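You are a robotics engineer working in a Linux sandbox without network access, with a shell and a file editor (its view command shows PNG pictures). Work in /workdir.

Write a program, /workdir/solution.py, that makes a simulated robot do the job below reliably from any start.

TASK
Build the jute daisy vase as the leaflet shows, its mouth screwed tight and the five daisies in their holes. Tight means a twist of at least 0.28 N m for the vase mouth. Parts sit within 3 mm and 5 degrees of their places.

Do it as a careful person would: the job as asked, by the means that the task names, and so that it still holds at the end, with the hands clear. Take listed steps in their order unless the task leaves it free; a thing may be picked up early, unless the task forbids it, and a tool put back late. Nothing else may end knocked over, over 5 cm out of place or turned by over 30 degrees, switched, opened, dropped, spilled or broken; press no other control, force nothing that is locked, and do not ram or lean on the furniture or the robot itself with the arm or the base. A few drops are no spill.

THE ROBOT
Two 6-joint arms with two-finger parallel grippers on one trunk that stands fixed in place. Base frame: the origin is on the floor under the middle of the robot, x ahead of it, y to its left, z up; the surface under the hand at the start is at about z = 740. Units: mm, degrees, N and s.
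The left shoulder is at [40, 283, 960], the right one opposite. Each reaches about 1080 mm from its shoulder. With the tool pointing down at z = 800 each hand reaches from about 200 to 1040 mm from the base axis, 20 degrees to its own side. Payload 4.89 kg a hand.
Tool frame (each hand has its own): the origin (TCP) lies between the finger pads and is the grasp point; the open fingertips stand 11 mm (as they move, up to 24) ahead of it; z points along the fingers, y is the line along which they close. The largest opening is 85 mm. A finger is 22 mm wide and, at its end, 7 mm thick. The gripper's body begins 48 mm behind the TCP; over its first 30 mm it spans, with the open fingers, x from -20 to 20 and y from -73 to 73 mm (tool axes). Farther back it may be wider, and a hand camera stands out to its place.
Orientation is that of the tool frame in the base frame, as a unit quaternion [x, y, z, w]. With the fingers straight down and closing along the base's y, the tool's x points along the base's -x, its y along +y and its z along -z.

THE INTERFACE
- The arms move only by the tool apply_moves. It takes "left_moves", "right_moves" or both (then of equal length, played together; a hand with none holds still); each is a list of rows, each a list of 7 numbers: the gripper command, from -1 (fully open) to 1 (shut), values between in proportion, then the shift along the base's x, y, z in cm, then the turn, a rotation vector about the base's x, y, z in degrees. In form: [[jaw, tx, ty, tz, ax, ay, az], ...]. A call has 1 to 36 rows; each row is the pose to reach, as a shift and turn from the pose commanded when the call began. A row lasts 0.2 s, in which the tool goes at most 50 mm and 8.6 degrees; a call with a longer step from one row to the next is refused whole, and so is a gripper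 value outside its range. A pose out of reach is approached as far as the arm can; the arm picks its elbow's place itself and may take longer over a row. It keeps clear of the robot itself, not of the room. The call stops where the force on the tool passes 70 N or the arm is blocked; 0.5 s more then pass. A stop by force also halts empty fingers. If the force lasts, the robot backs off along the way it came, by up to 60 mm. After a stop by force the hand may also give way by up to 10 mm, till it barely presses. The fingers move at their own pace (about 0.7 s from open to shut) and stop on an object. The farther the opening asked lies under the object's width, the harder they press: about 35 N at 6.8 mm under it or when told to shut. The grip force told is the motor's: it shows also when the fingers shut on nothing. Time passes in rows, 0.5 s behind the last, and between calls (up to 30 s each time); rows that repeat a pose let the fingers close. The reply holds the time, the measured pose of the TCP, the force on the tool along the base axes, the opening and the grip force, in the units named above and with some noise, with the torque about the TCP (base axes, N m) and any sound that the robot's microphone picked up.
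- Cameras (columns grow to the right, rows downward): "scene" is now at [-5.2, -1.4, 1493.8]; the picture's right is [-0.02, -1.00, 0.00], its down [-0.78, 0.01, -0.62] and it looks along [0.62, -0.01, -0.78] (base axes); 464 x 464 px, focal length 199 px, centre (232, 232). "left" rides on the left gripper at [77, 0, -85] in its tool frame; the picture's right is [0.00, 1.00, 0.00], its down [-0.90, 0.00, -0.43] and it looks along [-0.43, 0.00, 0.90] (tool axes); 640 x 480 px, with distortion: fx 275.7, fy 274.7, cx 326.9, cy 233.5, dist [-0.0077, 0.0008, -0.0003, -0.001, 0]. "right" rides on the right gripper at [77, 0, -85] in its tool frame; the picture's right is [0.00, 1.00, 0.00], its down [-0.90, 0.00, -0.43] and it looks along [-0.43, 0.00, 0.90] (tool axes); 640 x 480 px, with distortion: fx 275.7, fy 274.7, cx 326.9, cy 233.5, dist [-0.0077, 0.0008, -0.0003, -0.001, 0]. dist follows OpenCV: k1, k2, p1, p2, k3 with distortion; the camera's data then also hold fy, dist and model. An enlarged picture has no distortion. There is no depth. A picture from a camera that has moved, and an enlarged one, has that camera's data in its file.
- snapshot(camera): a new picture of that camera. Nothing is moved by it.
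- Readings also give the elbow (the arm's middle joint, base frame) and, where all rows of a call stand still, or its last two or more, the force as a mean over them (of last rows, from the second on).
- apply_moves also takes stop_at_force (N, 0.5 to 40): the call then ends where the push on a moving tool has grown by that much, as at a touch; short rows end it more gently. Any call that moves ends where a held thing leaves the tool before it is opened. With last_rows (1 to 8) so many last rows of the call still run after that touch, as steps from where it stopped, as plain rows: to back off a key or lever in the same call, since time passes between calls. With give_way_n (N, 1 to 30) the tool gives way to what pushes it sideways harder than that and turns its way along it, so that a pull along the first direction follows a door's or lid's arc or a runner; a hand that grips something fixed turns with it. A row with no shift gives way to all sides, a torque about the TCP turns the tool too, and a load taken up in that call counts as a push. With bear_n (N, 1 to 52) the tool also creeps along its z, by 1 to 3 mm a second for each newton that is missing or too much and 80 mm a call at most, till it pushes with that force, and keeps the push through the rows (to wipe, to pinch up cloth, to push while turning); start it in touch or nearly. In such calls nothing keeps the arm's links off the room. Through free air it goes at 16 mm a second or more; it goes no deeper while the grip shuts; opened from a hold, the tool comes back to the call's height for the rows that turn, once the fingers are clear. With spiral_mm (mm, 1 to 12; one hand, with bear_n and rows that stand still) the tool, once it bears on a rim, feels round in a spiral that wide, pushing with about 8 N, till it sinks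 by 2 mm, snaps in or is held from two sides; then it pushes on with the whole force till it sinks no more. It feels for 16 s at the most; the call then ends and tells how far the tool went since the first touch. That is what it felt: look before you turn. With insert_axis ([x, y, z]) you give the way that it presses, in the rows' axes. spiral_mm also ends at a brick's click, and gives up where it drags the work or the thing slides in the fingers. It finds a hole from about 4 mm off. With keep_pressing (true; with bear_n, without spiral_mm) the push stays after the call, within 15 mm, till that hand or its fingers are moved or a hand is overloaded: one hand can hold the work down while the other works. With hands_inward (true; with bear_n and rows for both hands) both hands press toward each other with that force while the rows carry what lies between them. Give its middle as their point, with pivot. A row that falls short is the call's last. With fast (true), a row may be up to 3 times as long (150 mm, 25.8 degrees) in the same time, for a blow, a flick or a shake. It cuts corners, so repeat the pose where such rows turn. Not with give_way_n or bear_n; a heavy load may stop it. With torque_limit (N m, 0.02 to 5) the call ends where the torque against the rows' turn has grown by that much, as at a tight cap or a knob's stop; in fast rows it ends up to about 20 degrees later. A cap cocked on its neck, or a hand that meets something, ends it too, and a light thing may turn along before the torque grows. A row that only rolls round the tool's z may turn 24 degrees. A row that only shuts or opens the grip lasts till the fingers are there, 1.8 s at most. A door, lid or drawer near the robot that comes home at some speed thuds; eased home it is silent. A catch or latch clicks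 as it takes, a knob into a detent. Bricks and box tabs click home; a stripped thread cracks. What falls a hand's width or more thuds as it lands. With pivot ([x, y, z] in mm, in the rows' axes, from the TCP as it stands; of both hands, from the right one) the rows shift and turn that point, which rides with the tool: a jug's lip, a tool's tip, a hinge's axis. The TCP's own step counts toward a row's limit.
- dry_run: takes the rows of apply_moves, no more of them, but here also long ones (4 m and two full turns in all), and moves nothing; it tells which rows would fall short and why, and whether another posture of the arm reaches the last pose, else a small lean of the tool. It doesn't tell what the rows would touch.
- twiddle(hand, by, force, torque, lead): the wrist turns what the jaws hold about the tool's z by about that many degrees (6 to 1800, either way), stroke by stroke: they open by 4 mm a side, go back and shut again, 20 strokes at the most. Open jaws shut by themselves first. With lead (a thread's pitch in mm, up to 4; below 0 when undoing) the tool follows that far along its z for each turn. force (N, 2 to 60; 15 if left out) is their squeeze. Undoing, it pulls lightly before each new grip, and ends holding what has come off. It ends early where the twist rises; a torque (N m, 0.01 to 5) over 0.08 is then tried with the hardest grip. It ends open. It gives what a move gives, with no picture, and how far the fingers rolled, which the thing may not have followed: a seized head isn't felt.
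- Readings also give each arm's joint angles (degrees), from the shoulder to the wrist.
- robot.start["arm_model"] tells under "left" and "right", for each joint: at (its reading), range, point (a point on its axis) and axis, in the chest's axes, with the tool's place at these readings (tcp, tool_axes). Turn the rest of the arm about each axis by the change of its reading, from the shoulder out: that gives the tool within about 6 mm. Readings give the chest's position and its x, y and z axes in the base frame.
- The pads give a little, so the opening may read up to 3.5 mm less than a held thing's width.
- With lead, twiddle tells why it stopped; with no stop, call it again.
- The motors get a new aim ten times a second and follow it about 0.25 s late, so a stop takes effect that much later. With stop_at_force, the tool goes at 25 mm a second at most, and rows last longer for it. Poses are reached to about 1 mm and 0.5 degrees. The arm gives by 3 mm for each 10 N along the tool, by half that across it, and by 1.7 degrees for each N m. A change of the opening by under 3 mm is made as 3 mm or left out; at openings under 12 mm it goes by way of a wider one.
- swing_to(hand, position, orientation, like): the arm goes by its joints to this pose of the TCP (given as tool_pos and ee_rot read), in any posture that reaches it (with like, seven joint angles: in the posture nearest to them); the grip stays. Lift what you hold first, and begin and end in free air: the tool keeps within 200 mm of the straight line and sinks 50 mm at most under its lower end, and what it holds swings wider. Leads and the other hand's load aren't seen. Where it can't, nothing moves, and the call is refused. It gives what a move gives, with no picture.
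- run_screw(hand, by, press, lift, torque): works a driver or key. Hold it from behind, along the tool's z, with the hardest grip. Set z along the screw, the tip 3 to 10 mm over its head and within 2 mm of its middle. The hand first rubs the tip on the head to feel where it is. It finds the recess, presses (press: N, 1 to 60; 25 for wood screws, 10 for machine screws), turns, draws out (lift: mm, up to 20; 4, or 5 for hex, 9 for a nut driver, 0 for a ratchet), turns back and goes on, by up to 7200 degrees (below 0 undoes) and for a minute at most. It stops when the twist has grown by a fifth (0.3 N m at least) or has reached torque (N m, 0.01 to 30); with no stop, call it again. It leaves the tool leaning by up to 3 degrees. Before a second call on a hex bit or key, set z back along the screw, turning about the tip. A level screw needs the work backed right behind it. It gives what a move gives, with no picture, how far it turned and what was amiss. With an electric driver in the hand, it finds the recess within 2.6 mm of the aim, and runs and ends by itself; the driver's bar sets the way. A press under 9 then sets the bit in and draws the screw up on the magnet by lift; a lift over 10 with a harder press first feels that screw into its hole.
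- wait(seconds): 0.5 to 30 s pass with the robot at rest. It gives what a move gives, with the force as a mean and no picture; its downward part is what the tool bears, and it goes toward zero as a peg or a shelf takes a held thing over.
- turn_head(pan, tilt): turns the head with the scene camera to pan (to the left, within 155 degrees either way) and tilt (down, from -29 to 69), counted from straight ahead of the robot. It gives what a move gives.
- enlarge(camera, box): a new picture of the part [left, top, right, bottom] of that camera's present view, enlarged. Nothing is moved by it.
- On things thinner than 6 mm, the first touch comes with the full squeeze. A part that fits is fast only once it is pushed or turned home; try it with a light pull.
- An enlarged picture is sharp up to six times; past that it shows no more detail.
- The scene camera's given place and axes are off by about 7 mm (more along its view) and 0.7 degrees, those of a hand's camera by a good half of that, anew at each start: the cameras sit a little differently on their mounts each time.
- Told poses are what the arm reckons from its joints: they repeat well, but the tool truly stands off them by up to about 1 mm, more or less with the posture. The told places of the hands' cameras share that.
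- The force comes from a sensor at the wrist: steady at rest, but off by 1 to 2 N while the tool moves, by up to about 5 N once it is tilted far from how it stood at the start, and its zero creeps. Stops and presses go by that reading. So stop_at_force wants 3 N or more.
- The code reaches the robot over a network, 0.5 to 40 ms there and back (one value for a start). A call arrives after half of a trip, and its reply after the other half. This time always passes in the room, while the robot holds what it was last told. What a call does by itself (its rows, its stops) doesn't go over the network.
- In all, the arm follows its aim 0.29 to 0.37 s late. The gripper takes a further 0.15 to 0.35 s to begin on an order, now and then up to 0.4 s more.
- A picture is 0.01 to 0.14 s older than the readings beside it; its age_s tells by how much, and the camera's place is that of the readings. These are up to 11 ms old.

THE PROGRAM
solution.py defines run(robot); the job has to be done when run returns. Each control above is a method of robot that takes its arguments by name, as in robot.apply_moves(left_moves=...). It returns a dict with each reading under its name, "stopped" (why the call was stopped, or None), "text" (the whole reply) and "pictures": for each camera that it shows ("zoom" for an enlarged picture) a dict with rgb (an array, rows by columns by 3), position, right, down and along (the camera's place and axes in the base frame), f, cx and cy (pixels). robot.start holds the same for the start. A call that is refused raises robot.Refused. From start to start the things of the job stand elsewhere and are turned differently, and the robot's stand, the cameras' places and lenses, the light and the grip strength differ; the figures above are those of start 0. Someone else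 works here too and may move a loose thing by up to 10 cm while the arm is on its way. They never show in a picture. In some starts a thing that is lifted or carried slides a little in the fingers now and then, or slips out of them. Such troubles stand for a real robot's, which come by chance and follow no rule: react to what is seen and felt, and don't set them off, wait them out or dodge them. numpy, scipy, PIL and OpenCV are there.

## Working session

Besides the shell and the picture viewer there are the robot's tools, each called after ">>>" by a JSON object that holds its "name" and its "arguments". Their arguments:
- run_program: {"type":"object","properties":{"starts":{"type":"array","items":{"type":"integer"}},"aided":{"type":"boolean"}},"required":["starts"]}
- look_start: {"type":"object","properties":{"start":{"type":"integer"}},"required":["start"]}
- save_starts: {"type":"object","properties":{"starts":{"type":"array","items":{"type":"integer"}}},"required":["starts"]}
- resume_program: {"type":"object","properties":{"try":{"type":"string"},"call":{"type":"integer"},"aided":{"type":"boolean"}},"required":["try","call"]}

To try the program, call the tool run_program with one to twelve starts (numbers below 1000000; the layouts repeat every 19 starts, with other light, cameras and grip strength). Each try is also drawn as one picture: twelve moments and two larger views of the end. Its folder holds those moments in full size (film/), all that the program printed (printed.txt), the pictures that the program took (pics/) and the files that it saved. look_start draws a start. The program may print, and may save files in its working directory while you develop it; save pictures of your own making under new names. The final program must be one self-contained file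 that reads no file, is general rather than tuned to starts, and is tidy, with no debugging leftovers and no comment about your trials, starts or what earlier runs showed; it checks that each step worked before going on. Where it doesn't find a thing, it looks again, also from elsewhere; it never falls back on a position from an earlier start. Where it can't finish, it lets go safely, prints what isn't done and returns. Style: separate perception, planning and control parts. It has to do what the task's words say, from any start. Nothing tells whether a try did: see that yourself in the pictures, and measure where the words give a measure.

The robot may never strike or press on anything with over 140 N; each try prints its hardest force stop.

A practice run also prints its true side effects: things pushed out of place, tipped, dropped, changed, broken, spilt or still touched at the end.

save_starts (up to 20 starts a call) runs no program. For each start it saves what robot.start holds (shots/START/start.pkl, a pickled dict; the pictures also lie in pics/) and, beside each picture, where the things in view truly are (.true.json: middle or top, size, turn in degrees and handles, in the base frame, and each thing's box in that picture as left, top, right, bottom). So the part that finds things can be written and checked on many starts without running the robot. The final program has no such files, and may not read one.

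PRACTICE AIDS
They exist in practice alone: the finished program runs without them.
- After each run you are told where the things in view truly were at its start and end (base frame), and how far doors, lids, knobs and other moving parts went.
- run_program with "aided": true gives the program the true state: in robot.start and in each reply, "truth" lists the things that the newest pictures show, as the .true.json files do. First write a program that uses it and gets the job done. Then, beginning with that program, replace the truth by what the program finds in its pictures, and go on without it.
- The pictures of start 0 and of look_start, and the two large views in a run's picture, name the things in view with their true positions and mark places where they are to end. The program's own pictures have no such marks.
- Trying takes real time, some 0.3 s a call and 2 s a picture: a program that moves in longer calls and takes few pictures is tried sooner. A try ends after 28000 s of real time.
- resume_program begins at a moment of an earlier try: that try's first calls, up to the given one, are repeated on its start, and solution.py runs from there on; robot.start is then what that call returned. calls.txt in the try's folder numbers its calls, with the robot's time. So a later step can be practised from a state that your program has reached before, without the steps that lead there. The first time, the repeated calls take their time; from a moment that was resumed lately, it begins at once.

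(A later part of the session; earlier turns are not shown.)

```bash
cd /workdir && cat src/30_views.py src/32_edges.py src/34_fixtures.py
```

```text
# ======================================================================================
# Perception: pictures and camera calibration
# ======================================================================================

MOUNT = Pose([76.5, 0, -84.3], frame([-np.sin(np.radians(25.55)), 0, np.cos(np.radians(25.55))], Y))
HAND_FOCAL, HAND_CENTRE, HAND_SIZE = 275.2, np.array([326.9, 233.5]), np.array([640, 480])


@dataclass(eq=False)
class Camera:
    """What is known of a camera: how it sits off its told place, and how it shows the board's blue."""
    name: str
    correction: Pose = Pose()
    blue: np.ndarray = None

    def tint(self, rgb):
        level = np.log(rgb + 4) - self.blue
        return np.stack([level[..., 0] - level[..., 1], level[..., 2] - level[..., 1], level.mean(-1)], -1)


class View:
    """An undistorted picture with the place it was taken from."""

    def __init__(self, picture, camera):
        self.rgb = np.ascontiguousarray(picture["rgb"], np.float32)
        self.told = Pose(picture["position"], frame(picture["along"], picture["right"]))
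        self.f = float(picture["f"])
        self.centre = np.array([picture["cx"], picture["cy"]]) - 0.5
        self.camera = camera
        self.pose = self.told @ camera.correction
        self.valid = np.ones(self.rgb.shape[:2], np.float32)

    def seen_from(self, pose):
        """The same picture, with the camera taken to be at the given pose."""
        other = copy(self)
        other.pose, other.valid = pose, self.valid.copy()
        return other

    def project(self, points):
        v = self.pose.local(points)
        return v[..., :2] / np.maximum(v[..., 2:], 1e-3) * self.f + self.centre

    def ray(self, pixels):
        v = (np.asarray(pixels, float) - self.centre) / self.f
        return unit(np.concatenate([v, np.ones_like(v[..., :1])], -1) @ self.pose.rot.T)

    def pixel_size(self, point):
        return self.pose.local(point)[..., 2] / self.f

    def hide(self, points):
        """Marks the pixels that the hull of the given points covers as showing nothing."""
        points = points[self.pose.local(points)[:, 2] > 10]
        if len(points) > 2:
            cv2.fillConvexPoly(self.valid, cv2.convexHull(np.round(self.project(points)).astype(np.int32)), 0)

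    def hide_hand(self, tool, gap):
        for box in finger_boxes(gap) + list(HAND_BOXES[:2] if self.camera.name != "scene" else HAND_BOXES):
            self.hide(tool(box.surface()))

    def read(self, image, pixels):
        """The values of an image of this view at the given pixels; zero outside."""
        flat = np.asarray(pixels, np.float32).reshape(-1, 2)
        padded = np.zeros((-(-len(flat) // 1024) * 1024, 2), np.float32)
        padded[:len(flat)] = flat
        values = cv2.remap(image, padded.reshape(-1, 1024, 2), None, cv2.INTER_LINEAR)
        return values.reshape(-1, *image.shape[2:])[:len(flat)].reshape(*pixels.shape[:-1], *image.shape[2:])

    def sample(self, image, points):
        return self.read(image, self.project(points))

    def sees(self, points):
        return self.sample(self.valid, points) > 0.99


def plane_grid(centre, reach, step):
    x, y = np.meshgrid(*(np.arange(-r, r + step / 2, step) for r in reach), indexing="ij")
    return np.dstack([x, y, np.zeros_like(x)]) + centre


def seen_mean(views, images, points, least=1):
    """The mean of the images at the given points, over the views that show them."""
    seen = [view.sees(points) for view in views]
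    total = sum(view.sample(image, points) * shows for view, image, shows in zip(views, images, seen))
    return total / np.maximum(np.sum(seen, 0), least)


def matched_pixels(views, grid):
    """Pixel pairs that show the same spot, found in copies of the views laid flat on the grid."""
    flats = []
    for view in views:
        grey = cv2.GaussianBlur(np.log(view.sample(view.rgb, grid) + 20), (0, 0), 1.0)
        seen = cv2.erode(view.sees(grid).astype(np.uint8), np.ones((27, 27)), borderValue=0)
        flats.append((grey, seen))
    half, reach, pairs = 10, 24, []
    for (i, (a, seen_a)), (j, (b, seen_b)) in combinations(enumerate(flats), 2):
        both = seen_a & seen_b
        both[:half + reach] = both[-half - reach:] = both[:, :half + reach] = both[:, -half - reach:] = 0
        corners = cv2.goodFeaturesToTrack(a.mean(2), 120, 0.002, 9, mask=both, blockSize=9)
        for col, row in np.zeros((0, 2), int) if corners is None else corners[:, 0].astype(int):
            wide = half + reach
            score = cv2.matchTemplate(b[row - wide:row + wide + 1, col - wide:col + wide + 1],
                                      a[row - half:row + half + 1, col - half:col + half + 1], cv2.TM_CCOEFF_NORMED)
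            r, c = np.unravel_index(np.argmax(score), score.shape)
            if score[r, c] < 0.9 or not (0 < r < 2 * reach and 0 < c < 2 * reach):
                continue
            patch = score[r - 1:r + 2, c - 1:c + 2].astype(float)
            slope = np.array([patch[2, 1] - patch[0, 1], patch[1, 2] - patch[1, 0]]) / 2
            mixed = (patch[2, 2] + patch[0, 0] - patch[0, 2] - patch[2, 0]) / 4
            bend = -np.array([[np.diff(patch[:, 1], 2)[0], mixed], [mixed, np.diff(patch[1], 2)[0]]])
            if np.linalg.eigvalsh(bend)[0] < 0.004:
                continue
            shift = np.array([r, c]) - reach + np.linalg.solve(bend, slope)
            there = grid[row, col] + np.append(shift, 0) * norm(grid[0, 1] - grid[0, 0])
            pairs.append((i, j, views[i].project(grid[row, col]), views[j].project(there)))
    return pairs


def calibrate(views, grid):
    """Finds how each hand's camera sits off its told place, such that matched rays meet."""
    cameras = list(dict.fromkeys(view.camera for view in views))
    first, second, pixels_a, pixels_b = (np.array(column) for column in zip(*matched_pixels(views, grid)))
    local = [np.array([views[k].ray(p) @ views[k].pose.rot for k, p in zip(index, pixels)])
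             for index, pixels in ((first, pixels_a), (second, pixels_b))]

    def misses(v):
        mounts, slack = v[:6 * len(cameras)].reshape(-1, 6), v[6 * len(cameras):].reshape(-1, 6)
        poses = [view.told @ small_pose(mounts[cameras.index(view.camera)] + s) for view, s in zip(views, slack)]
        origins, rots = np.array([p.pos for p in poses]), np.array([p.rot for p in poses])
        across = unit(np.cross(np.einsum("nij,nj->ni", rots[first], local[0]),
                               np.einsum("nij,nj->ni", rots[second], local[1])))
        miss = np.sum((origins[first] - origins[second]) * across, 1) / 0.3
        return np.concatenate([miss / (1 + miss ** 2 / 2) ** 0.45, (mounts / [4, 4, 4, 0.5, 0.5, 0.5]).ravel(),
                               (slack / [0.3, 0.3, 0.3, 0.05, 0.05, 0.05]).ravel()])

    fit = least_squares(misses, np.zeros(6 * (len(cameras) + len(views))), max_nfev=60)
    for camera, mount in zip(cameras, fit.x.reshape(-1, 6)):
        camera.correction = small_pose(mount)


# ======================================================================================
# Perception: fitting outlines to the edges in pictures
# ======================================================================================

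# How the colour changes outward across an edge.
EITHER = np.zeros(3)
BRIGHTER = np.ones(3) / 3
LESS_GREEN = np.array([0.5, -1, 0.5])


def edge(points, along, outward, change):
    """Rows of a point, the edge's direction there, the direction across it, and its change of colour."""
    points = np.asarray(points, float)
    return np.hstack([points, *(np.broadcast_to(v, points.shape) for v in (along, outward, change))])


def line_edge(start, end, outward, change, count=10):
    return edge(np.linspace(start, end, count), unit(np.subtract(end, start)), outward, change)


def circle_edge(cylinder, z, change=EITHER):
    count = int(np.clip(2.4 * cylinder.radius, 12, 56))
    t = np.linspace(0, 2 * np.pi, count, endpoint=False)[:, None]
    outward = np.cos(t) * X + np.sin(t) * Y
    points = (cylinder.radius - cylinder.bevel) * outward + [cylinder.x, cylinder.y, z]
    return edge(points, np.cos(t) * Y - np.sin(t) * X, outward, change)


def side_edges(cylinder, eye, change):
    """The two straight lines of a cylinder's silhouette."""
    length, away = cylinder.high - cylinder.low, np.hypot(eye[0], eye[1])
    if away <= cylinder.radius or length < 4:
        return np.zeros((0, 12))
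    facing, spread = np.degrees([np.arctan2(eye[1], eye[0]), np.arccos(cylinder.radius / away)])
    return np.vstack([line_edge(cylinder.radius * out + (cylinder.low + 3) * Z,
                                cylinder.radius * out + (cylinder.high - 3) * Z, out, change, int(length / 3))
                      for out in (heading(facing - spread), heading(facing + spread))])


def outline_of(kind, eye):
    """The edges of a part that show from a given place; both are in the part's frame."""
    rows = []
    for body in kind.bodies:
        if kind.shape == "daisy" and body is not kind.bodies[0]:
            across = unit(np.cross(Z, eye) + 1e-9)
            rows += [side_edges(body, eye, LESS_GREEN), edge([body.low * Z] * 4, across, -Z, LESS_GREEN)]
        else:
            rows += [circle_edge(body, body.low), circle_edge(body, body.high), side_edges(body, eye, EITHER)]
    for bore in kind.bores:
        if kind.shape == "block":
            rows.append(circle_edge(bore, bore.high, BRIGHTER))
        else:
            rows += [circle_edge(bore, bore.high), circle_edge(bore, bore.low)][:1 + (kind.shape == "ring")]
    rows = np.vstack(rows)
    sight = rows[:, None, :3] + unit(eye - rows[:, :3])[:, None] * np.geomspace(1.5, 110, 22)[:, None]
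    inside = np.any([replace(body, radius=body.radius - body.bevel).distance(sight) < -0.1 for body in kind.bodies], 0)
    for bore in kind.bores:
        inside &= bore.distance(sight) > 0.1
    return rows[~inside.any(1)]


def find_edges(view, edges, reach):
    """For each outline point: the pixel of the best edge within reach, the edge's direction and its strength."""
    points, change = edges[:, :3], edges[:, None, 9:]
    pixels = view.project(points)
    tangents = unit(view.project(points + 0.1 * edges[:, 3:6]) - pixels + 1e-12)
    normals = tangents[:, ::-1] * [1, -1]
    normals *= np.where(np.sum(normals * (view.project(points + 0.1 * edges[:, 6:9]) - pixels), 1) < 0, -1, 1)[:, None]
    span = float(np.clip(reach / np.median(view.pixel_size(points)), 2, 60))
    steps = np.arange(-np.ceil(span) - 4, np.ceil(span) + 4.1, 0.5)
    lines = pixels[:, None] + normals[:, None] * steps[:, None]
    profile = view.read(view.rgb, lines + np.array([-1.3, 0, 1.3])[:, None, None, None] * tangents[:, None]).mean(0)
    slope = 2 * ndimage.gaussian_filter1d(profile, 2.2, axis=1, order=1)
    response = np.where(change.any(2), np.sum(slope * change, 2), np.sqrt(np.mean(slope ** 2, 2)))
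    level = ndimage.uniform_filter1d(profile.mean(2), 13, axis=1) + 25
    peak = (response[:, 1:-1] >= response[:, :-2]) & (response[:, 1:-1] > response[:, 2:])
    merit = np.sqrt(np.maximum(response / level, 0))[:, 1:-1] * peak * np.exp(-(steps[1:-1] / span) ** 2)
    merit[:, np.abs(steps[1:-1]) > span] = 0
    rows, best = np.arange(len(points)), merit.argmax(1) + 1
    before, at, after = (response[rows, best + k] for k in (-1, 0, 1))
    offset = steps[best] + np.clip(0.25 * (after - before) / np.maximum(2 * at - before - after, 1e-6), -0.5, 0.5)
    visible = np.min([view.read(view.valid, pixels + k * normals) for k in (-3, 3)], 0) > 0.99
    strength = np.where(merit.max(1) > 0, at / level[rows, best], 0)
    return pixels + normals * offset[:, None], tangents, np.where(visible, strength, np.nan)


def fit_pose(views, outline, start, spread, reaches, axes=None):
    """Moves a thing till outline(eye) lies on edges in all views.

    spread tells how far it may be off in three shifts and three turns about the given axes, else its own.
    Returns the pose and the share of the visible outline that has found an edge close by.
    """
    axes = start.rot if axes is None else axes
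    pose, drift, support = start, np.zeros(6), 0.0
    scale_of = np.array(spread) * [1, 1, 1, *np.radians([1, 1, 1])]
    for reach in reaches:
        rows = []
        for view in views:
            edges = outline(pose.local(view.pose.pos))
            edges = np.hstack([pose(edges[:, :3]), edges[:, 3:6] @ pose.rot.T, edges[:, 6:9] @ pose.rot.T, edges[:, 9:]])
            found, tangents, strength = find_edges(view, edges, reach)
            across = unit(np.cross(view.ray(found), view.ray(found + tangents)))
            points = edges[:, :3]
            rows.append(np.column_stack([across @ axes, np.cross(points - pose.pos, across) @ axes,
                                         np.sum(across * (points - view.pose.pos), 1), view.pixel_size(points), strength]))
        rows = np.vstack(rows)
        total, rows = len(rows), rows[np.isfinite(rows[:, 8])]
        slopes, miss, size = rows[:, :6] * scale_of, rows[:, 6], rows[:, 7]
        trust, scale = np.clip(rows[:, 8] / 0.016 - 0.5, 0, 1), np.maximum(0.25 * reach, 0.7 * size)
        step = np.zeros(6)
        for _ in range(5):
            weight = trust / (1 + ((miss + slopes @ step) / scale) ** 2) ** 1.5 / scale ** 2
            step = -np.linalg.solve(slopes.T @ (slopes * weight[:, None]) + np.eye(6), slopes.T @ (miss * weight) + drift)
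        drift, move = drift + step, step * scale_of
        pose = Pose(pose.pos + axes @ move[:3], cv2.Rodrigues(axes @ move[3:])[0] @ pose.rot)
        close = np.abs(miss + slopes @ step) < np.maximum(0.45, 0.9 * size)
        support = np.sum(trust * close) / max(len(rows), 0.3 * total)
    return pose, support


def fit_part(views, kind, start, spread, reaches, axes=None, above=-np.inf, squash=np.eye(3)):
    """Fits a part's outline above the given height of its own frame; a matrix may squash it."""
    def outline(eye):
        rows = outline_of(kind, np.linalg.solve(squash, eye))
        return np.hstack([rows[:, :3] @ squash, rows[:, 3:6] @ squash, rows[:, 6:]])[rows[:, 2] > above]

    return Part(kind, *fit_pose(views, outline, start, spread, reaches, axes))


def refine_by_fingers(camera, views):
    """Improves a hand camera's place with the outline of the open finger pads in its own pictures."""
    half, ahead = MAX_GAP / 2 + 0.1, tip_ahead(MAX_GAP)
    pads = np.vstack([part for s in (1, -1) for part in (
        line_edge([-11, s * half, -18], [-11, s * half, ahead - 6], -X, BRIGHTER),
        line_edge([-6, s * half, ahead], [5, s * half, ahead], Z, BRIGHTER),
        line_edge([9.7, s * (half + 0.7), ahead - 1.5], [9.7, s * (half + 5), ahead - 1.5], Z, BRIGHTER))])
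    mount = MOUNT @ camera.correction
    bare = [view.seen_from(mount) for view in views]
    for view in bare:
        view.valid[:] = 1
    seen, support = fit_pose(bare, lambda eye: pads, Pose(), [0.3, 0.3, 3, 0, 0, 0], (4, 2, 1, 0.6))
    if support > 0.4:
        camera.correction = MOUNT.inverse() @ mount.shifted(-seen.pos)


# ======================================================================================
# Perception: the board, the vase's foot and the leaflet
# ======================================================================================

def blueness(view, low, high):
    smooth = cv2.GaussianBlur(view.rgb, (0, 0), 0.8) + 4
    return np.clip(np.log(smooth[..., 2] / smooth[..., 0]), low, high) / (high - low) - low / (high - low)


def best_match(views, images, around, reach, yaws, patches, step):
    """The level pose near a point where weighted patches (box, weight) gather most of the images."""
    best, best_score = None, -np.inf
    span = np.max([np.abs([box.low, box.high]) for box, _ in patches], (0, 1))[:2]
    cells = plane_grid(np.zeros(3), np.ceil(span / step) * step, step)
    inside = [box.distance(cells) <= 0 for box, _ in patches]
    kernel = sum(mask * weight / mask.sum() for mask, (_, weight) in zip(inside, patches)).astype(np.float32)
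    for yaw in yaws:
        points = Pose(around, turn(Z, yaw))(plane_grid(np.zeros(3), span + reach + step, step))
        scores = cv2.matchTemplate(seen_mean(views, images, points).astype(np.float32), kernel, cv2.TM_CCORR)
        row, col = np.unravel_index(np.argmax(scores), scores.shape)
        if scores[row, col] > best_score:
            best_score = scores[row, col]
            best = Pose(points[row + kernel.shape[0] // 2, col + kernel.shape[1] // 2], turn(Z, yaw))
    return best, best_score


def board_outline(eye):
    """The edges of the board's top that stand clear against the table."""
    corners = np.array([[x, y, 0] for x, y in ((-1, -1), (1, -1), (1, 1), (-1, 1))]) * BOARD.high
    return np.vstack([line_edge(a, b, unit(a + b), np.array([0.5, 0, -0.5]), int(norm(b - a) / 11))
                      for a, b in zip(corners, np.roll(corners, 1, 0)) if (eye - a) @ (a + b) < 0])


def find_board(views, around, reach, yaws):
    grown = Box(np.subtract(BOARD.low, 25), np.add(BOARD.high, 25))
    pose, score = best_match(views, [blueness(view, -0.15, 0.25) for view in views], at_height(around, BOARD_Z),
                             reach, yaws, [(BOARD, 4.0), (grown, -4.0)], 4.0)
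    return pose if score > 0.3 else None


def fit_board(views, start):
    return fit_pose(views, board_outline, start, [6, 6, 0, 0, 0, 2], (10, 6, 4, 2, 1.5))[0]


def measure_blue(camera, views, board):
    points = board(plane_grid(np.zeros(3), (100, 320), 5.0))
    colours = np.vstack([view.sample(view.rgb, points)[view.sees(points)] for view in views])
    camera.blue = np.median(np.log(colours + 4), 0)


def find_leaflet(views, board):
    """The leaflet's lower edge, where its white face begins behind the wood of the table."""
    half = LEAFLET.high[1]
    patches = [(Box((2, -half, -1), (12, half, 1)), 1.0), (Box((-14, -half, -1), (-2, half, 1)), -1.0),
               (Box((2, half + 5, -1), (12, half + 35, 1)), -0.15), (Box((2, -half - 35, -1), (12, -half - 5, 1)), -0.15)]
    levels = [view.camera.blue[2] - view.camera.blue[0] for view in views]
    images = [blueness(view, level - 0.75, level - 0.5) for view, level in zip(views, levels)]
    pose, score = best_match(views, images, at_height(board([230, 0, 0]), TABLE_Z), (105, 260),
                             np.arange(-24, 25, 1.0), patches, 3.0)
    if score < 0.3:
        return None
    lower_edge = line_edge([0, -half + 10, 0], [0, half - 10, 0], X, np.array([0, 0, 1.0]), 40)
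    return fit_pose(views, lambda eye: lower_edge, pose, [3, 0, 0, 0, 0, 1], (5, 3, 2))[0]
```

```bash
cd /workdir && cat src/36_parts.py src/38_close.py
```

```text
# ======================================================================================
# Perception: finding the loose parts
# ======================================================================================

COARSE_TO_FINE = (7, 5, 3.5, 2.5, 1.5, 1)
FAINT, SURE, CLEAR = 0.35, 0.45, 0.58    # scores of a fit


def tint_miss(views, part):
    """How unlike its kind's colour the top of a round part looks, in standard deviations; 0 if it isn't upright."""
    kind = part.kind
    if part.pose.axis[2] < 0.75:
        return 0.0
    radius = {"ring": (kind.radius + 12.3) / 2, "mouth": 27.6, "block": 11}[kind.shape]
    points = part.pose([radius * heading(a) + kind.top * Z for a in range(0, 360, 20)])
    tints = [np.median(view.camera.tint(view.sample(view.rgb, points[seen])), 0)
             for view in views for seen in [view.sees(points)] if seen.mean() > 0.5]
    spread = [0.06 + 0.1 * abs(kind.tint[0] - 0.2), 0.07, 0.25]
    return float(np.median(norm((np.array(tints) - kind.tint) / spread))) if tints else 9.0


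def peaks(scores, apart, least):
    rows, cols = np.nonzero((scores == ndimage.maximum_filter(scores, apart)) & (scores > least))
    return sorted(zip(rows, cols), key=lambda at: -scores[at])


def round_spots(views, world, centre, reach):
    """Places that edges run round on all sides, the clearest first."""
    step = 1.25
    grid = plane_grid(at_height(centre, BOARD_Z + 16), np.add(reach, 35), step)
    total, count = np.zeros(grid.shape[:2], complex), np.zeros(grid.shape[:2])
    for view in views:
        flat = cv2.GaussianBlur(np.log(view.sample(view.rgb, grid) + 20), (0, 0), 1.0)
        twice = np.sum((np.gradient(flat, axis=0) + 1j * np.gradient(flat, axis=1)) ** 2, 2)
        seen = cv2.erode(view.sees(grid).astype(np.uint8), np.ones((7, 7)))
        total, count = total + seen * twice / (np.abs(twice) + 0.04 ** 2), count + seen
    total /= np.maximum(count, 1)
    cells = plane_grid(np.zeros(3), (30, 30), step)
    bearing, away = np.arctan2(cells[..., 1], cells[..., 0]), norm(cells)
    sectors = []
    for k in range(6):
        mask = (away > 12) & (away < 31) & (np.floor(bearing / np.pi * 3) % 6 == k)
        sectors.append(sum(cv2.filter2D(layer, -1, mask * wave(2 * bearing) / mask.sum())
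                           for layer, wave in ((total.real.copy(), np.cos), (total.imag.copy(), np.sin))))
    scores = np.sort(sectors, 0)[:4].mean(0) * (np.min(world.fixture_distances(grid), 0) > 5)
    return [grid[at] for at in peaks(scores, 25, 0.06)[:22]]


def resting_poses(world, kind, spot):
    """The ways in which a round part may stand at a spot: level, or leaning off the board's edge."""
    local = world.board.local(spot)
    beyond = np.abs(local[:2]) - BOARD.high[:2]
    side = np.argmax(beyond)
    outward = world.board.rot[:, side] * np.sign(local[side])
    if beyond[side] < 8:
        yield Pose(at_height(spot, BOARD_Z - kind.bottom))
    if beyond[side] > 12:
        yield Pose(at_height(spot, TABLE_Z - kind.bottom))
    if -6 < beyond[side] < 32:
        for lean in (11, 23):
            yield Pose(at_height(spot, TABLE_Z + 5.5 - kind.bottom), turn(np.cross(Z, outward), lean))


def turned_over(kind, pose):
    """The other pose in which a round part's first body fills the same room."""
    return pose @ Pose((kind.bodies[0].low + kind.bodies[0].high) * Z, turn(X, 180))


def spun_onto_holes(views, pose):
    """The block's pose, turned about its axis so that the holes lie on dark spots, and how clearly they show."""
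    facing = [view for view in views if angle_between(view.pose.pos - pose(BLOCK.top * Z), pose.axis) < 72]
    if not facing:
        return pose, 0.0
    options = [pose @ Pose(rot=turn(Z, spin)) for spin in range(0, 90, 3)]
    holes = np.array([option([[*at, BLOCK.top] for at in HOLES.values()]) for option in options])
    greys = [cv2.GaussianBlur(view.rgb.mean(2), (0, 0), 1.0 / max(view.pixel_size(pose.pos), 0.1)) for view in facing]
    shades = seen_mean(facing, greys, holes)[:, 1:].mean(1) + 5
    return options[np.argmin(shades)], np.log(np.median(shades) / shades.min()) - 0.2


def fit_round(views, kind, start):
    """A round part near the start, which may be the other way up."""
    if kind is BLOCK:
        rough = fit_part(views, replace(BLOCK, bores=()), start, [5, 5, 2, 4, 4, 0], COARSE_TO_FINE[:4]).pose
        pose, _ = max((spun_onto_holes(views, way) for way in (rough, turned_over(kind, rough))), key=lambda fit: fit[1])
        return fit_part(views, kind, pose, [2, 2, 2, 3, 3, 5], COARSE_TO_FINE[3:])
    starts = [start, turned_over(kind, start)]
    if kind is not MOUTH:
        starts = [max(starts, key=lambda pose: pose.axis[2])]
    return max((fit_part(views, kind, pose, [5, 5, 2, 4, 4, 0], COARSE_TO_FINE) for pose in starts), key=lambda p: p.score)


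def showing(views, point, most=4):
    """The views that show a point best."""
    return sorted((view for view in views if view.sees(point[None])[0]), key=lambda v: norm(v.pose.pos - point))[:most]


def round_candidates(views, world, kinds, centre, reach):
    for spot in round_spots(views, world, centre, reach):
        near = showing(views, spot)
        for kind in kinds if len(near) > 1 else ():
            for start in resting_poses(world, kind, spot):
                if tint_miss(near, Part(kind, start)) < 4.5:
                    part = fit_round(near, kind, start)
                    part.score -= 0.1 * max(tint_miss(near, part) - 1.2, 0)
                    yield part


@lru_cache(maxsize=16)
def edge_field(view):
    """For each pixel, the edges close by: the cosine and sine of twice their direction, and their strength."""
    level = cv2.GaussianBlur(np.log(view.rgb + 20), (0, 0), 1.0)
    twice = np.sum((np.gradient(level, axis=1) + 1j * np.gradient(level, axis=0)) ** 2, 2)
    twice /= np.abs(twice) + 0.04 ** 2
    return cv2.GaussianBlur(np.dstack([twice.real, twice.imag, np.abs(twice)]).astype(np.float32), (0, 0), 1.5)


def rim_match(views, kind, centres, axis):
    """How well the rims of a round part lie along edges in the views, for each of some centres."""
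    body, rot = kind.bodies[0], frame(axis)
    outward = np.array([heading(a) for a in range(0, 360, 20)] * 2) @ rot.T
    ends = np.repeat([1, -1], 18)[:, None] * axis
    points = centres[:, None] + (body.radius - body.bevel) * outward + (body.high - body.low) / 2 * ends
    total, count = 0, 0
    for view in views:
        pixels, sight = view.project(points), view.pose.pos - points
        along = unit(view.project(points + np.cross(axis, outward)) - pixels + 1e-9) @ [1, 1j]
        shown = ((np.sum(sight * ends, -1) > 0) | (np.sum(sight * outward, -1) > 0)) * view.read(view.valid, pixels)
        match = -np.real(view.read(edge_field(view), pixels)[..., :2] @ [1, -1j] * along ** 2)
        total, count = total + (shown * match).sum(1), count + shown.sum(1)
    return total / np.maximum(count, 60)


def toppled_candidates(views, world, kind, centre, reach):
    """Fits of a round part that may lie at any tilt, where there are edges that nothing known explains."""
    body = kind.bodies[0]
    spots = world.grounded(plane_grid(centre, reach, 4.0).reshape(-1, 3))
    spots = spots[world.distances(spots + 22 * Z)[1:].min(0) > 6]
    busy = [cv2.GaussianBlur(edge_field(view)[..., 2] * view.valid, (0, 0), 9) for view in views]
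    spots = spots[np.argsort(-seen_mean(views, busy, spots + 25 * Z, 2))[:2500]]
    tries = []
    for tilt, count in ((0, 1), (22, 6), (45, 12), (68, 16), (90, 24)):
        slope = np.radians(tilt)
        rise = body.radius * np.sin(slope) + (body.high - body.low) / 2 * np.cos(slope)
        for yaw, lift in product(np.arange(0, 180 if tilt == 90 else 360, 360 / count), (0, 9, 18)[:1 + 2 * (tilt < 30)]):
            axis, centres = turn(Z, yaw) @ turn(Y, tilt) @ Z, spots + (rise + lift) * Z
            matches = rim_match(views, kind, centres, axis)
            tries += [(matches[k], centres[k], axis) for k in np.argsort(-matches)[:3]]
    for _, middle, axis in sorted(tries, key=lambda entry: -entry[0])[:16]:
        start = Pose(middle - (body.low + body.high) / 2 * axis, frame(axis))
        near = showing(views, middle)
        if len(near) > 1:
            part = fit_round(near, kind, fit_round(near, kind, start).pose)
            yield Part(kind, part.pose, part.score - 0.2)


@lru_cache(maxsize=48)
def likeness(view, wanted=None):
    """For each pixel, how much it has the wanted tint, or without one, the green of a stem."""
    tint = view.camera.tint(cv2.GaussianBlur(view.rgb, (0, 0), 0.8)).astype(np.float32)
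    if wanted is None:
        return np.clip(np.minimum(0.30 - tint[..., 0], -0.15 - tint[..., 1]) / 0.2, 0, 1)
    spread = [0.06 + 0.22 * abs(wanted[0] - 0.2), 0.09, 0.8]
    return np.exp(-np.sum(((tint - wanted) / spread) ** 2, -1) / 2).astype(np.float32)


def stem_lines(views, world, centre, reach):
    """The ends of the straight runs of points that are green in the views."""
    images = [likeness(view) for view in views]
    grid = plane_grid(centre, reach, 2.0).reshape(-1, 3)
    points = np.vstack([(grid + z * Z)[seen_mean(views, images, grid + z * Z, 2) > 0.48] for z in np.arange(-8, 100, 2.0)])
    points = points[world.distance(points) > -1]
    weights = seen_mean(views, images, points, 2) ** 4 if len(points) else None
    rng = np.random.default_rng(0)
    for _ in range(12):
        if len(points) < 10:
            return
        firsts = points[rng.choice(len(points), 200, p=weights / weights.sum())]
        apart = norm(firsts[:, None] - points)
        seconds = points[np.argmax(((apart > 12) & (apart < 50)) * weights * rng.random(apart.shape), 1)]
        runs = []
        for first, way in zip(firsts, unit(seconds - firsts + 1e-6)):
            on_line = np.nonzero(norm(np.cross(points - first, way)) < 2.8)[0]
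            on_line = on_line[np.argsort(points[on_line] @ way)]
            runs += np.split(on_line, np.nonzero(np.diff(points[on_line] @ way) > 7)[0] + 1)
        run = points[max(runs, key=lambda indices: weights[indices].sum())]
        middle = run.mean(0)
        way = np.linalg.svd(run - middle, full_matrices=False)[2][0]
        low, high = np.percentile((run - middle) @ way, [1, 99])
        if high - low > 12:
            yield middle + low * way, middle + high * way
        along = np.clip((points - middle) @ way, low - 6, high + 6)
        rest = norm(points - middle - along[:, None] * way) > 8
        points, weights = points[rest], weights[rest]


def daisy_match(views, kind, heads, ups):
    """How well the colours in the views suit a daisy at each of the given heads and directions."""
    across = unit(np.cross(ups, [0.3, 0.5, 0.8]))
    around = np.array([heading(a) for a in range(0, 360, 30)])
    rim = (kind.radius - 1.8) * (around[:, :1] * across[:, None] + around[:, 1:2] * np.cross(ups, across)[:, None])
    petals = heads[:, None] + rim + np.resize([3, -3], (12, 1)) * ups[:, None]
    depths = np.append(np.linspace(-9, kind.bottom + 2.5, 12), kind.bottom - np.array([2.5, 5]))
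    stems = heads[:, None] + depths[:, None] * ups[:, None]
    green, weight = 0, 0
    for view in views:
        sight = unit(view.pose.pos - stems)
        behind = np.sum((heads[:, None] - stems) * sight, -1) > 0
        hidden = behind & (norm(np.cross(heads[:, None] - stems, sight)) < kind.radius)
        shown = view.sees(stems) & ~hidden
        green, weight = green + shown * view.sample(likeness(view), stems), weight + shown
    stem = (green[:, :12].sum(1) + 1.5) / (weight[:, :12].sum(1) + 3)
    overrun = green[:, 12:].sum(1) / np.maximum(weight[:, 12:].sum(1), 2)
    head = seen_mean(views, [likeness(view, kind.tint) for view in views], petals, 2).mean(1)
    return np.sqrt(head * np.maximum(stem - 0.2 * overrun, 0))


def settle_daisy(views, kind, start, spread=4.0):
    """The pose near the start whose colours suit a daisy best."""
    rng = np.random.default_rng(0)
    ends = np.array([start.pos, start(kind.bottom * Z)])
    for size in spread * np.array([1, 0.8, 0.6, 0.4, 0.25]):
        slide = rng.normal(0, size, (200, 1, 1)) * start.axis
        tries = ends + rng.normal(0, size, (200, 2, 3)) * 0.7 + slide
        scores = daisy_match(views, kind, tries[:, 0], unit(tries[:, 0] - tries[:, 1]))
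        ends = tries[np.argsort(scores)[-10:]].mean(0)
    return Part(kind, Pose(ends[0], frame(ends[0] - ends[1])), scores.max())


def fit_daisy(views, kind, start, sunk=0.0, spread=4.0):
    """The daisy near the start; so much of its stem may be sunk in a hole."""
    head, stem = kind.bodies
    shown = replace(kind, bodies=(head, replace(stem, low=stem.low + sunk)))
    rough = settle_daisy(views, shown, start, spread)
    if rough.score < 0.3:
        return Part(kind, rough.pose, 0.0)
    fine = fit_part(views, shown, rough.pose, [2, 2, 2, 3, 3, 0], COARSE_TO_FINE[2:])
    match = daisy_match(views, shown, fine.pose.pos[None], fine.pose.axis[None])[0]
    return Part(kind, fine.pose, np.sqrt(fine.score * match))


def daisy_candidates(views, world, kinds, centre, reach):
    starts = [(kind, Pose(world.board([*hole, RACK.high[2] - RACK_HOLE_DEPTH - kind.bottom])), RACK_HOLE_DEPTH)
              for hole in RACK_HOLES for kind in kinds]
    for ends in stem_lines(views, world, centre, reach):
        for (tip, neck), kind in product((ends, ends[::-1]), kinds):
            up = unit(neck - tip)
            heads = [tip - up * (kind.bottom + 1), neck + 6 * up]
            if norm(heads[0] - tip) > norm(heads[1] - tip) - 15:
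                starts += [(kind, Pose(head, frame(up)), 0) for head in heads[:1 + (norm(heads[0] - heads[1]) > 6)]]
    for kind, start, sunk in starts:
        near = showing(views, start.pos, 5)
        if len(near) > 1 and daisy_match(near, kind, start.pos[None], start.axis[None])[0] > 0.1:
            yield fit_daisy(near, kind, start, sunk, 1.5 if sunk else 4.0)


def choose(candidates, wanted):
    """The best of the candidates that overlap no other of their sort, no more of a kind than wanted."""
    wanted, chosen = list(wanted), []
    for part in sorted(candidates, key=lambda p: -p.score):
        core = part.pose([0 * Z, 0.6 * part.kind.bottom * Z])
        alike = [other for other in chosen if (other.kind in DAISY_KINDS) == (part.kind in DAISY_KINDS)]
        if part.score >= FAINT and part.kind in wanted and all(other.distance(core).min() > 1.5 for other in alike):
            wanted.remove(part.kind)
            chosen.append(part)
    return chosen


def without(views, hulls):
    """Copies of the views in which the given things are blanked out."""
    copies = [view.seen_from(view.pose) for view in views]
    for view, hull in product(copies, hulls):
        view.hide(hull)
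    return copies


def find_parts(views, world, wanted, centre, reach, lost):
    """Those of the wanted kinds that the views show within reach of the centre. One of a lost kind may lie anyhow."""
    rounds = [kind for kind in ROUND_KINDS if kind in wanted]
    daisies = [kind for kind in DAISY_KINDS if kind in wanted]
    post = world.post.pose(Cylinder(-POST_HEIGHT + 20, 0, 15).surface())
    views = without(views, [post, *(hull for part in world.built for hull in part.hulls())])
    found = choose(round_candidates(views, world, rounds, centre, reach), wanted) if rounds else []
    clear = [part for part in found if part.score > CLEAR]
    if lost in rounds and all(part.kind is not lost for part in clear):
        rest = without(views, [hull for part in clear for hull in part.hulls(1)])
        found = choose([*found, *toppled_candidates(rest, replace(world, loose=clear), lost, centre, reach)], wanted)
    green = [part.hulls(2)[0] for part in found if part.kind is RINGS[0]]
    candidates = daisy_candidates(without(views, green), replace(world, loose=found), daisies, centre, reach)
    return found + choose(candidates, wanted)


# ======================================================================================
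# Perception: close looks at one part
# ======================================================================================

FINE = (3, 2, 1.2, 0.8, 0.5)


def refit(views, part):
    """A loose part, fitted anew near where it was seen. A ring may prove to be another one."""
    if part.kind.shape == "daisy":
        upright = part.pose.axis[2] > 0.95
        return fit_daisy(views, part.kind, part.pose, RACK_HOLE_DEPTH if upright else 0.0, 2.5)
    kinds = RINGS if part.kind in RINGS else [part.kind]
    return max((fit_closely(views, kind, part.pose) for kind in kinds), key=lambda seen: seen.score)


def fit_closely(views, kind, start):
    rough = fit_round(views, kind, start)
    fine = fit_part(views, kind, rough.pose, [1, 1, 1, 2, 2, 2 * (kind is BLOCK)], FINE[2:])
    fine.score -= 0.1 * max(tint_miss(views, fine) - 3, 0)
    return fine


def is_there(view, part):
    """Whether a view shows a part where it was measured."""
    return fit_part([view], part.kind, part.pose, [0.7, 0.7, 0.7, 1, 1, 1], FINE[1:]).score > 0.2


def fit_base(view, base):
    """The post's top or the mouth, fitted sideways in one view."""
    above = {"post": -8, "mouth": 0}[base.kind.shape]
    return fit_part([view], base.kind, base.pose, [1.5, 1.5, 0, 0, 0, 0], (3, *FINE), above=above)


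def block_offset(view, block):
    """How far, across its line of sight, a view shows the block from where it is thought to be."""
    axes = frame(block.pose.pos - view.pose.pos, Z)
    seen = fit_part([view], BLOCK, block.pose, [3, 3, 0, 0, 0, 0], (6, 4, *FINE), axes, above=2)
    return (seen.pose.pos - block.pose.pos) * (seen.score > 0.3)


def squash_matrix(kind, pose, tool, gap):
    """How the fingers flatten a part, in its own frame."""
    across = tool.rot[:, 1] @ pose.rot
    return np.eye(3) - kind.soft * max(1 - (gap + 0.3) / (2 * kind.radius), 0) * np.outer(across, across)


def fit_held(views, held, tool, gap):
    """A round part in the fingers, which may have slid or swung between the pads."""
    kind, start = held.kind, tool @ held.pose
    axes, squash = frame(start.axis, np.cross(tool.rot[:, 1], start.axis)), squash_matrix(kind, start, tool, gap)
    best = Part(kind, start)
    for swing, (x, z) in product((0, 12, -12, 28, -28), ((0, 0), (0, 7), (6, 0), (-6, 0))):
        pose = start.turned(turn(axes[:, 1], swing), start.pos).shifted(tool.rot @ [x, 0, z])
        seen = fit_part(views, kind, pose, [3, 1, 3, 1.5, 5, 4 * (kind is BLOCK)], (4, *FINE), axes, squash=squash)
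        best = seen if seen.score > best.score else best
        if best.score > 0.68:
            break
    return best


def stem_match(view, kind, heads, ups):
    """How green a view is along each of some stems, and not green beside them and past their tips."""
    stems = heads[:, None] + np.linspace(kind.bottom + 2, -10, 14)[:, None] * ups[:, None]
    aside = 4.2 * unit(np.cross(ups, heads - view.pose.pos))[:, None]
    past = heads[:, None] + (kind.bottom - np.array([1.5, 3.5]))[:, None] * ups[:, None]

    def green(points, unseen):
        shown = view.sees(points)
        return ((shown * view.sample(likeness(view), points)).sum(1) + unseen) / (shown.sum(1) + 1)

    return (0.8 * green(stems, 0.5) + 0.2 * green(stems[:, :2], 0.5) - 0.2 * green(past, 0)
            - 0.25 * (green(stems + aside, 0) + green(stems - aside, 0)))


def fit_held_daisy(views, held, tool, gap, slide, swing):
    """A daisy that is held by its head, and may have slid and swung by so much between the pads."""
    kind, start = held.kind, tool @ held.pose
    slides = plane_grid(np.zeros(3), (slide, slide), 1.5).reshape(-1, 3)[:, [0, 2, 1]] @ tool.rot.T
    roughs = []
    for swings in np.arange(-swing, swing, 1.0).reshape(-1, 6):
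        heads = np.tile(start.pos + slides, (len(swings), 1))
        ups = np.repeat([turn(tool.rot[:, 1], angle) @ start.axis for angle in swings], len(slides), 0)
        matches = np.mean([stem_match(view, kind, heads, ups) for view in views], 0) - 0.003 * norm(heads - start.pos)
        best = np.argmax(matches)
        roughs.append(Part(kind, Pose(heads[best], turn_onto(start.axis, ups[best]) @ start.rot), matches[best]))
    fits = []
    for rough in [Part(kind, start), *sorted(roughs, key=lambda part: -part.score)[:5]]:
        seen = fit_part(views, kind, rough.pose, [2, 2, 2, 2.5, 2.5, 0], FINE,
                        squash=squash_matrix(kind, rough.pose, tool, gap))
        stem = np.mean([stem_match(view, kind, seen.pose.pos[None], seen.pose.axis[None]) for view in views])
        fits.append(Part(kind, seen.pose, (seen.score + stem) / 2))
    tip = start(kind.bottom * Z)
    return max(fits, key=lambda part: part.score - 0.06 * norm(part.pose(kind.bottom * Z) - tip) / slide)


def fit_built(views, kind, seat):
    """A part that should sit in its seat, but may have stuck higher up."""
    if kind.shape == "daisy":
        return fit_daisy(views, kind, seat, HOLE_DEPTH, 2.0)
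    spread = [0.3, 0.3, 4, 0.5, 0.5, 0] if kind.shape == "ring" else [1, 1, 4, 1.5, 1.5, 4 * (kind is BLOCK)]
    above = {"ring": 0, "mouth": -4, "block": 2}[kind.shape]
    bare = replace(kind, bores=kind.bores[:1]) if kind is MOUTH else kind
    start = spun_onto_holes(views, seat)[0] if kind is BLOCK else seat
    fits = [fit_part(views, bare, start.shifted(rise * Z), spread, FINE, above=above) for rise in (0, 5, 9, 14)]
    best = max(fits, key=lambda part: part.score - 0.005 * abs(part.pose.pos[2] - seat.pos[2]))
    best = Part(kind, best.pose, best.score)
    best.score -= 0.1 * max(tint_miss(views, best) - 3, 0)
    return best


def sits_in(seen, seat, above=0.0):
    """Whether a part was seen in its seat, or at most so far above it. A daisy leans a little in its hole."""
    off, kind = seat.local(seen.pose.pos), seen.kind
    spin = (signed_angle(seat.rot[:, 0], seen.pose.rot[:, 0], Z) + 45) % 90 - 45
    aside, high = {"daisy": (11, 9), "ring": (6, 5)}.get(kind.shape, (4, 3))
    return (seen.score > FAINT and -high < off[2] < above + high and norm(off[:2]) < aside
            and angle_between(seen.pose.axis, Z) < 2 * high and (kind is not BLOCK or abs(spin) < 3.5))


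def fit_caught(views, world, kind):
    """A part that has got caught on the top of the vase, level or cocked."""
    if kind.shape == "daisy":
        top = world.base_of(STEPS[-1]).pose(BLOCK.top * Z)
        fits = daisy_candidates(views, world, [kind], top, (90, 90))
        return max((fit for fit in fits if fit.pose.pos[2] > top[2] - 30), key=lambda seen: seen.score,
                   default=Part(kind, Pose(top)))
    top = at_height(world.post.pose.pos, world.vase_top())
    leans = [np.eye(3)] + [turn(heading(yaw), 14) for yaw in range(0, 360, 90)]
    starts = [Pose(top + (rise - kind.bottom) * Z, lean) for rise in (-12, -6, 0) for lean in leans]
    return max((fit_closely(views, kind, start) for start in starts), key=lambda seen: seen.score)


def align_scene_camera(view, board, shown):
    """Finds how the head's camera sits off its told place, from where its picture has shown the board."""
    anchor = view.told
    inward = anchor.inverse() @ board

    def outline(eye):
        rows = board_outline(board.local(anchor.pos))
        return np.hstack([inward(rows[:, :3]), rows[:, 3:6] @ inward.rot.T, rows[:, 6:9] @ inward.rot.T, rows[:, 9:]])

    start = anchor.turned(turn_onto(board.pos - anchor.pos, shown.pos - anchor.pos), anchor.pos)
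    seen, _ = fit_pose([view], outline, start, [5, 5, 8, 0.8, 0.8, 0.8], (18, 10, 6, 4))
    view.camera.correction = seen.inverse() @ anchor
    view.pose = view.told @ view.camera.correction
```

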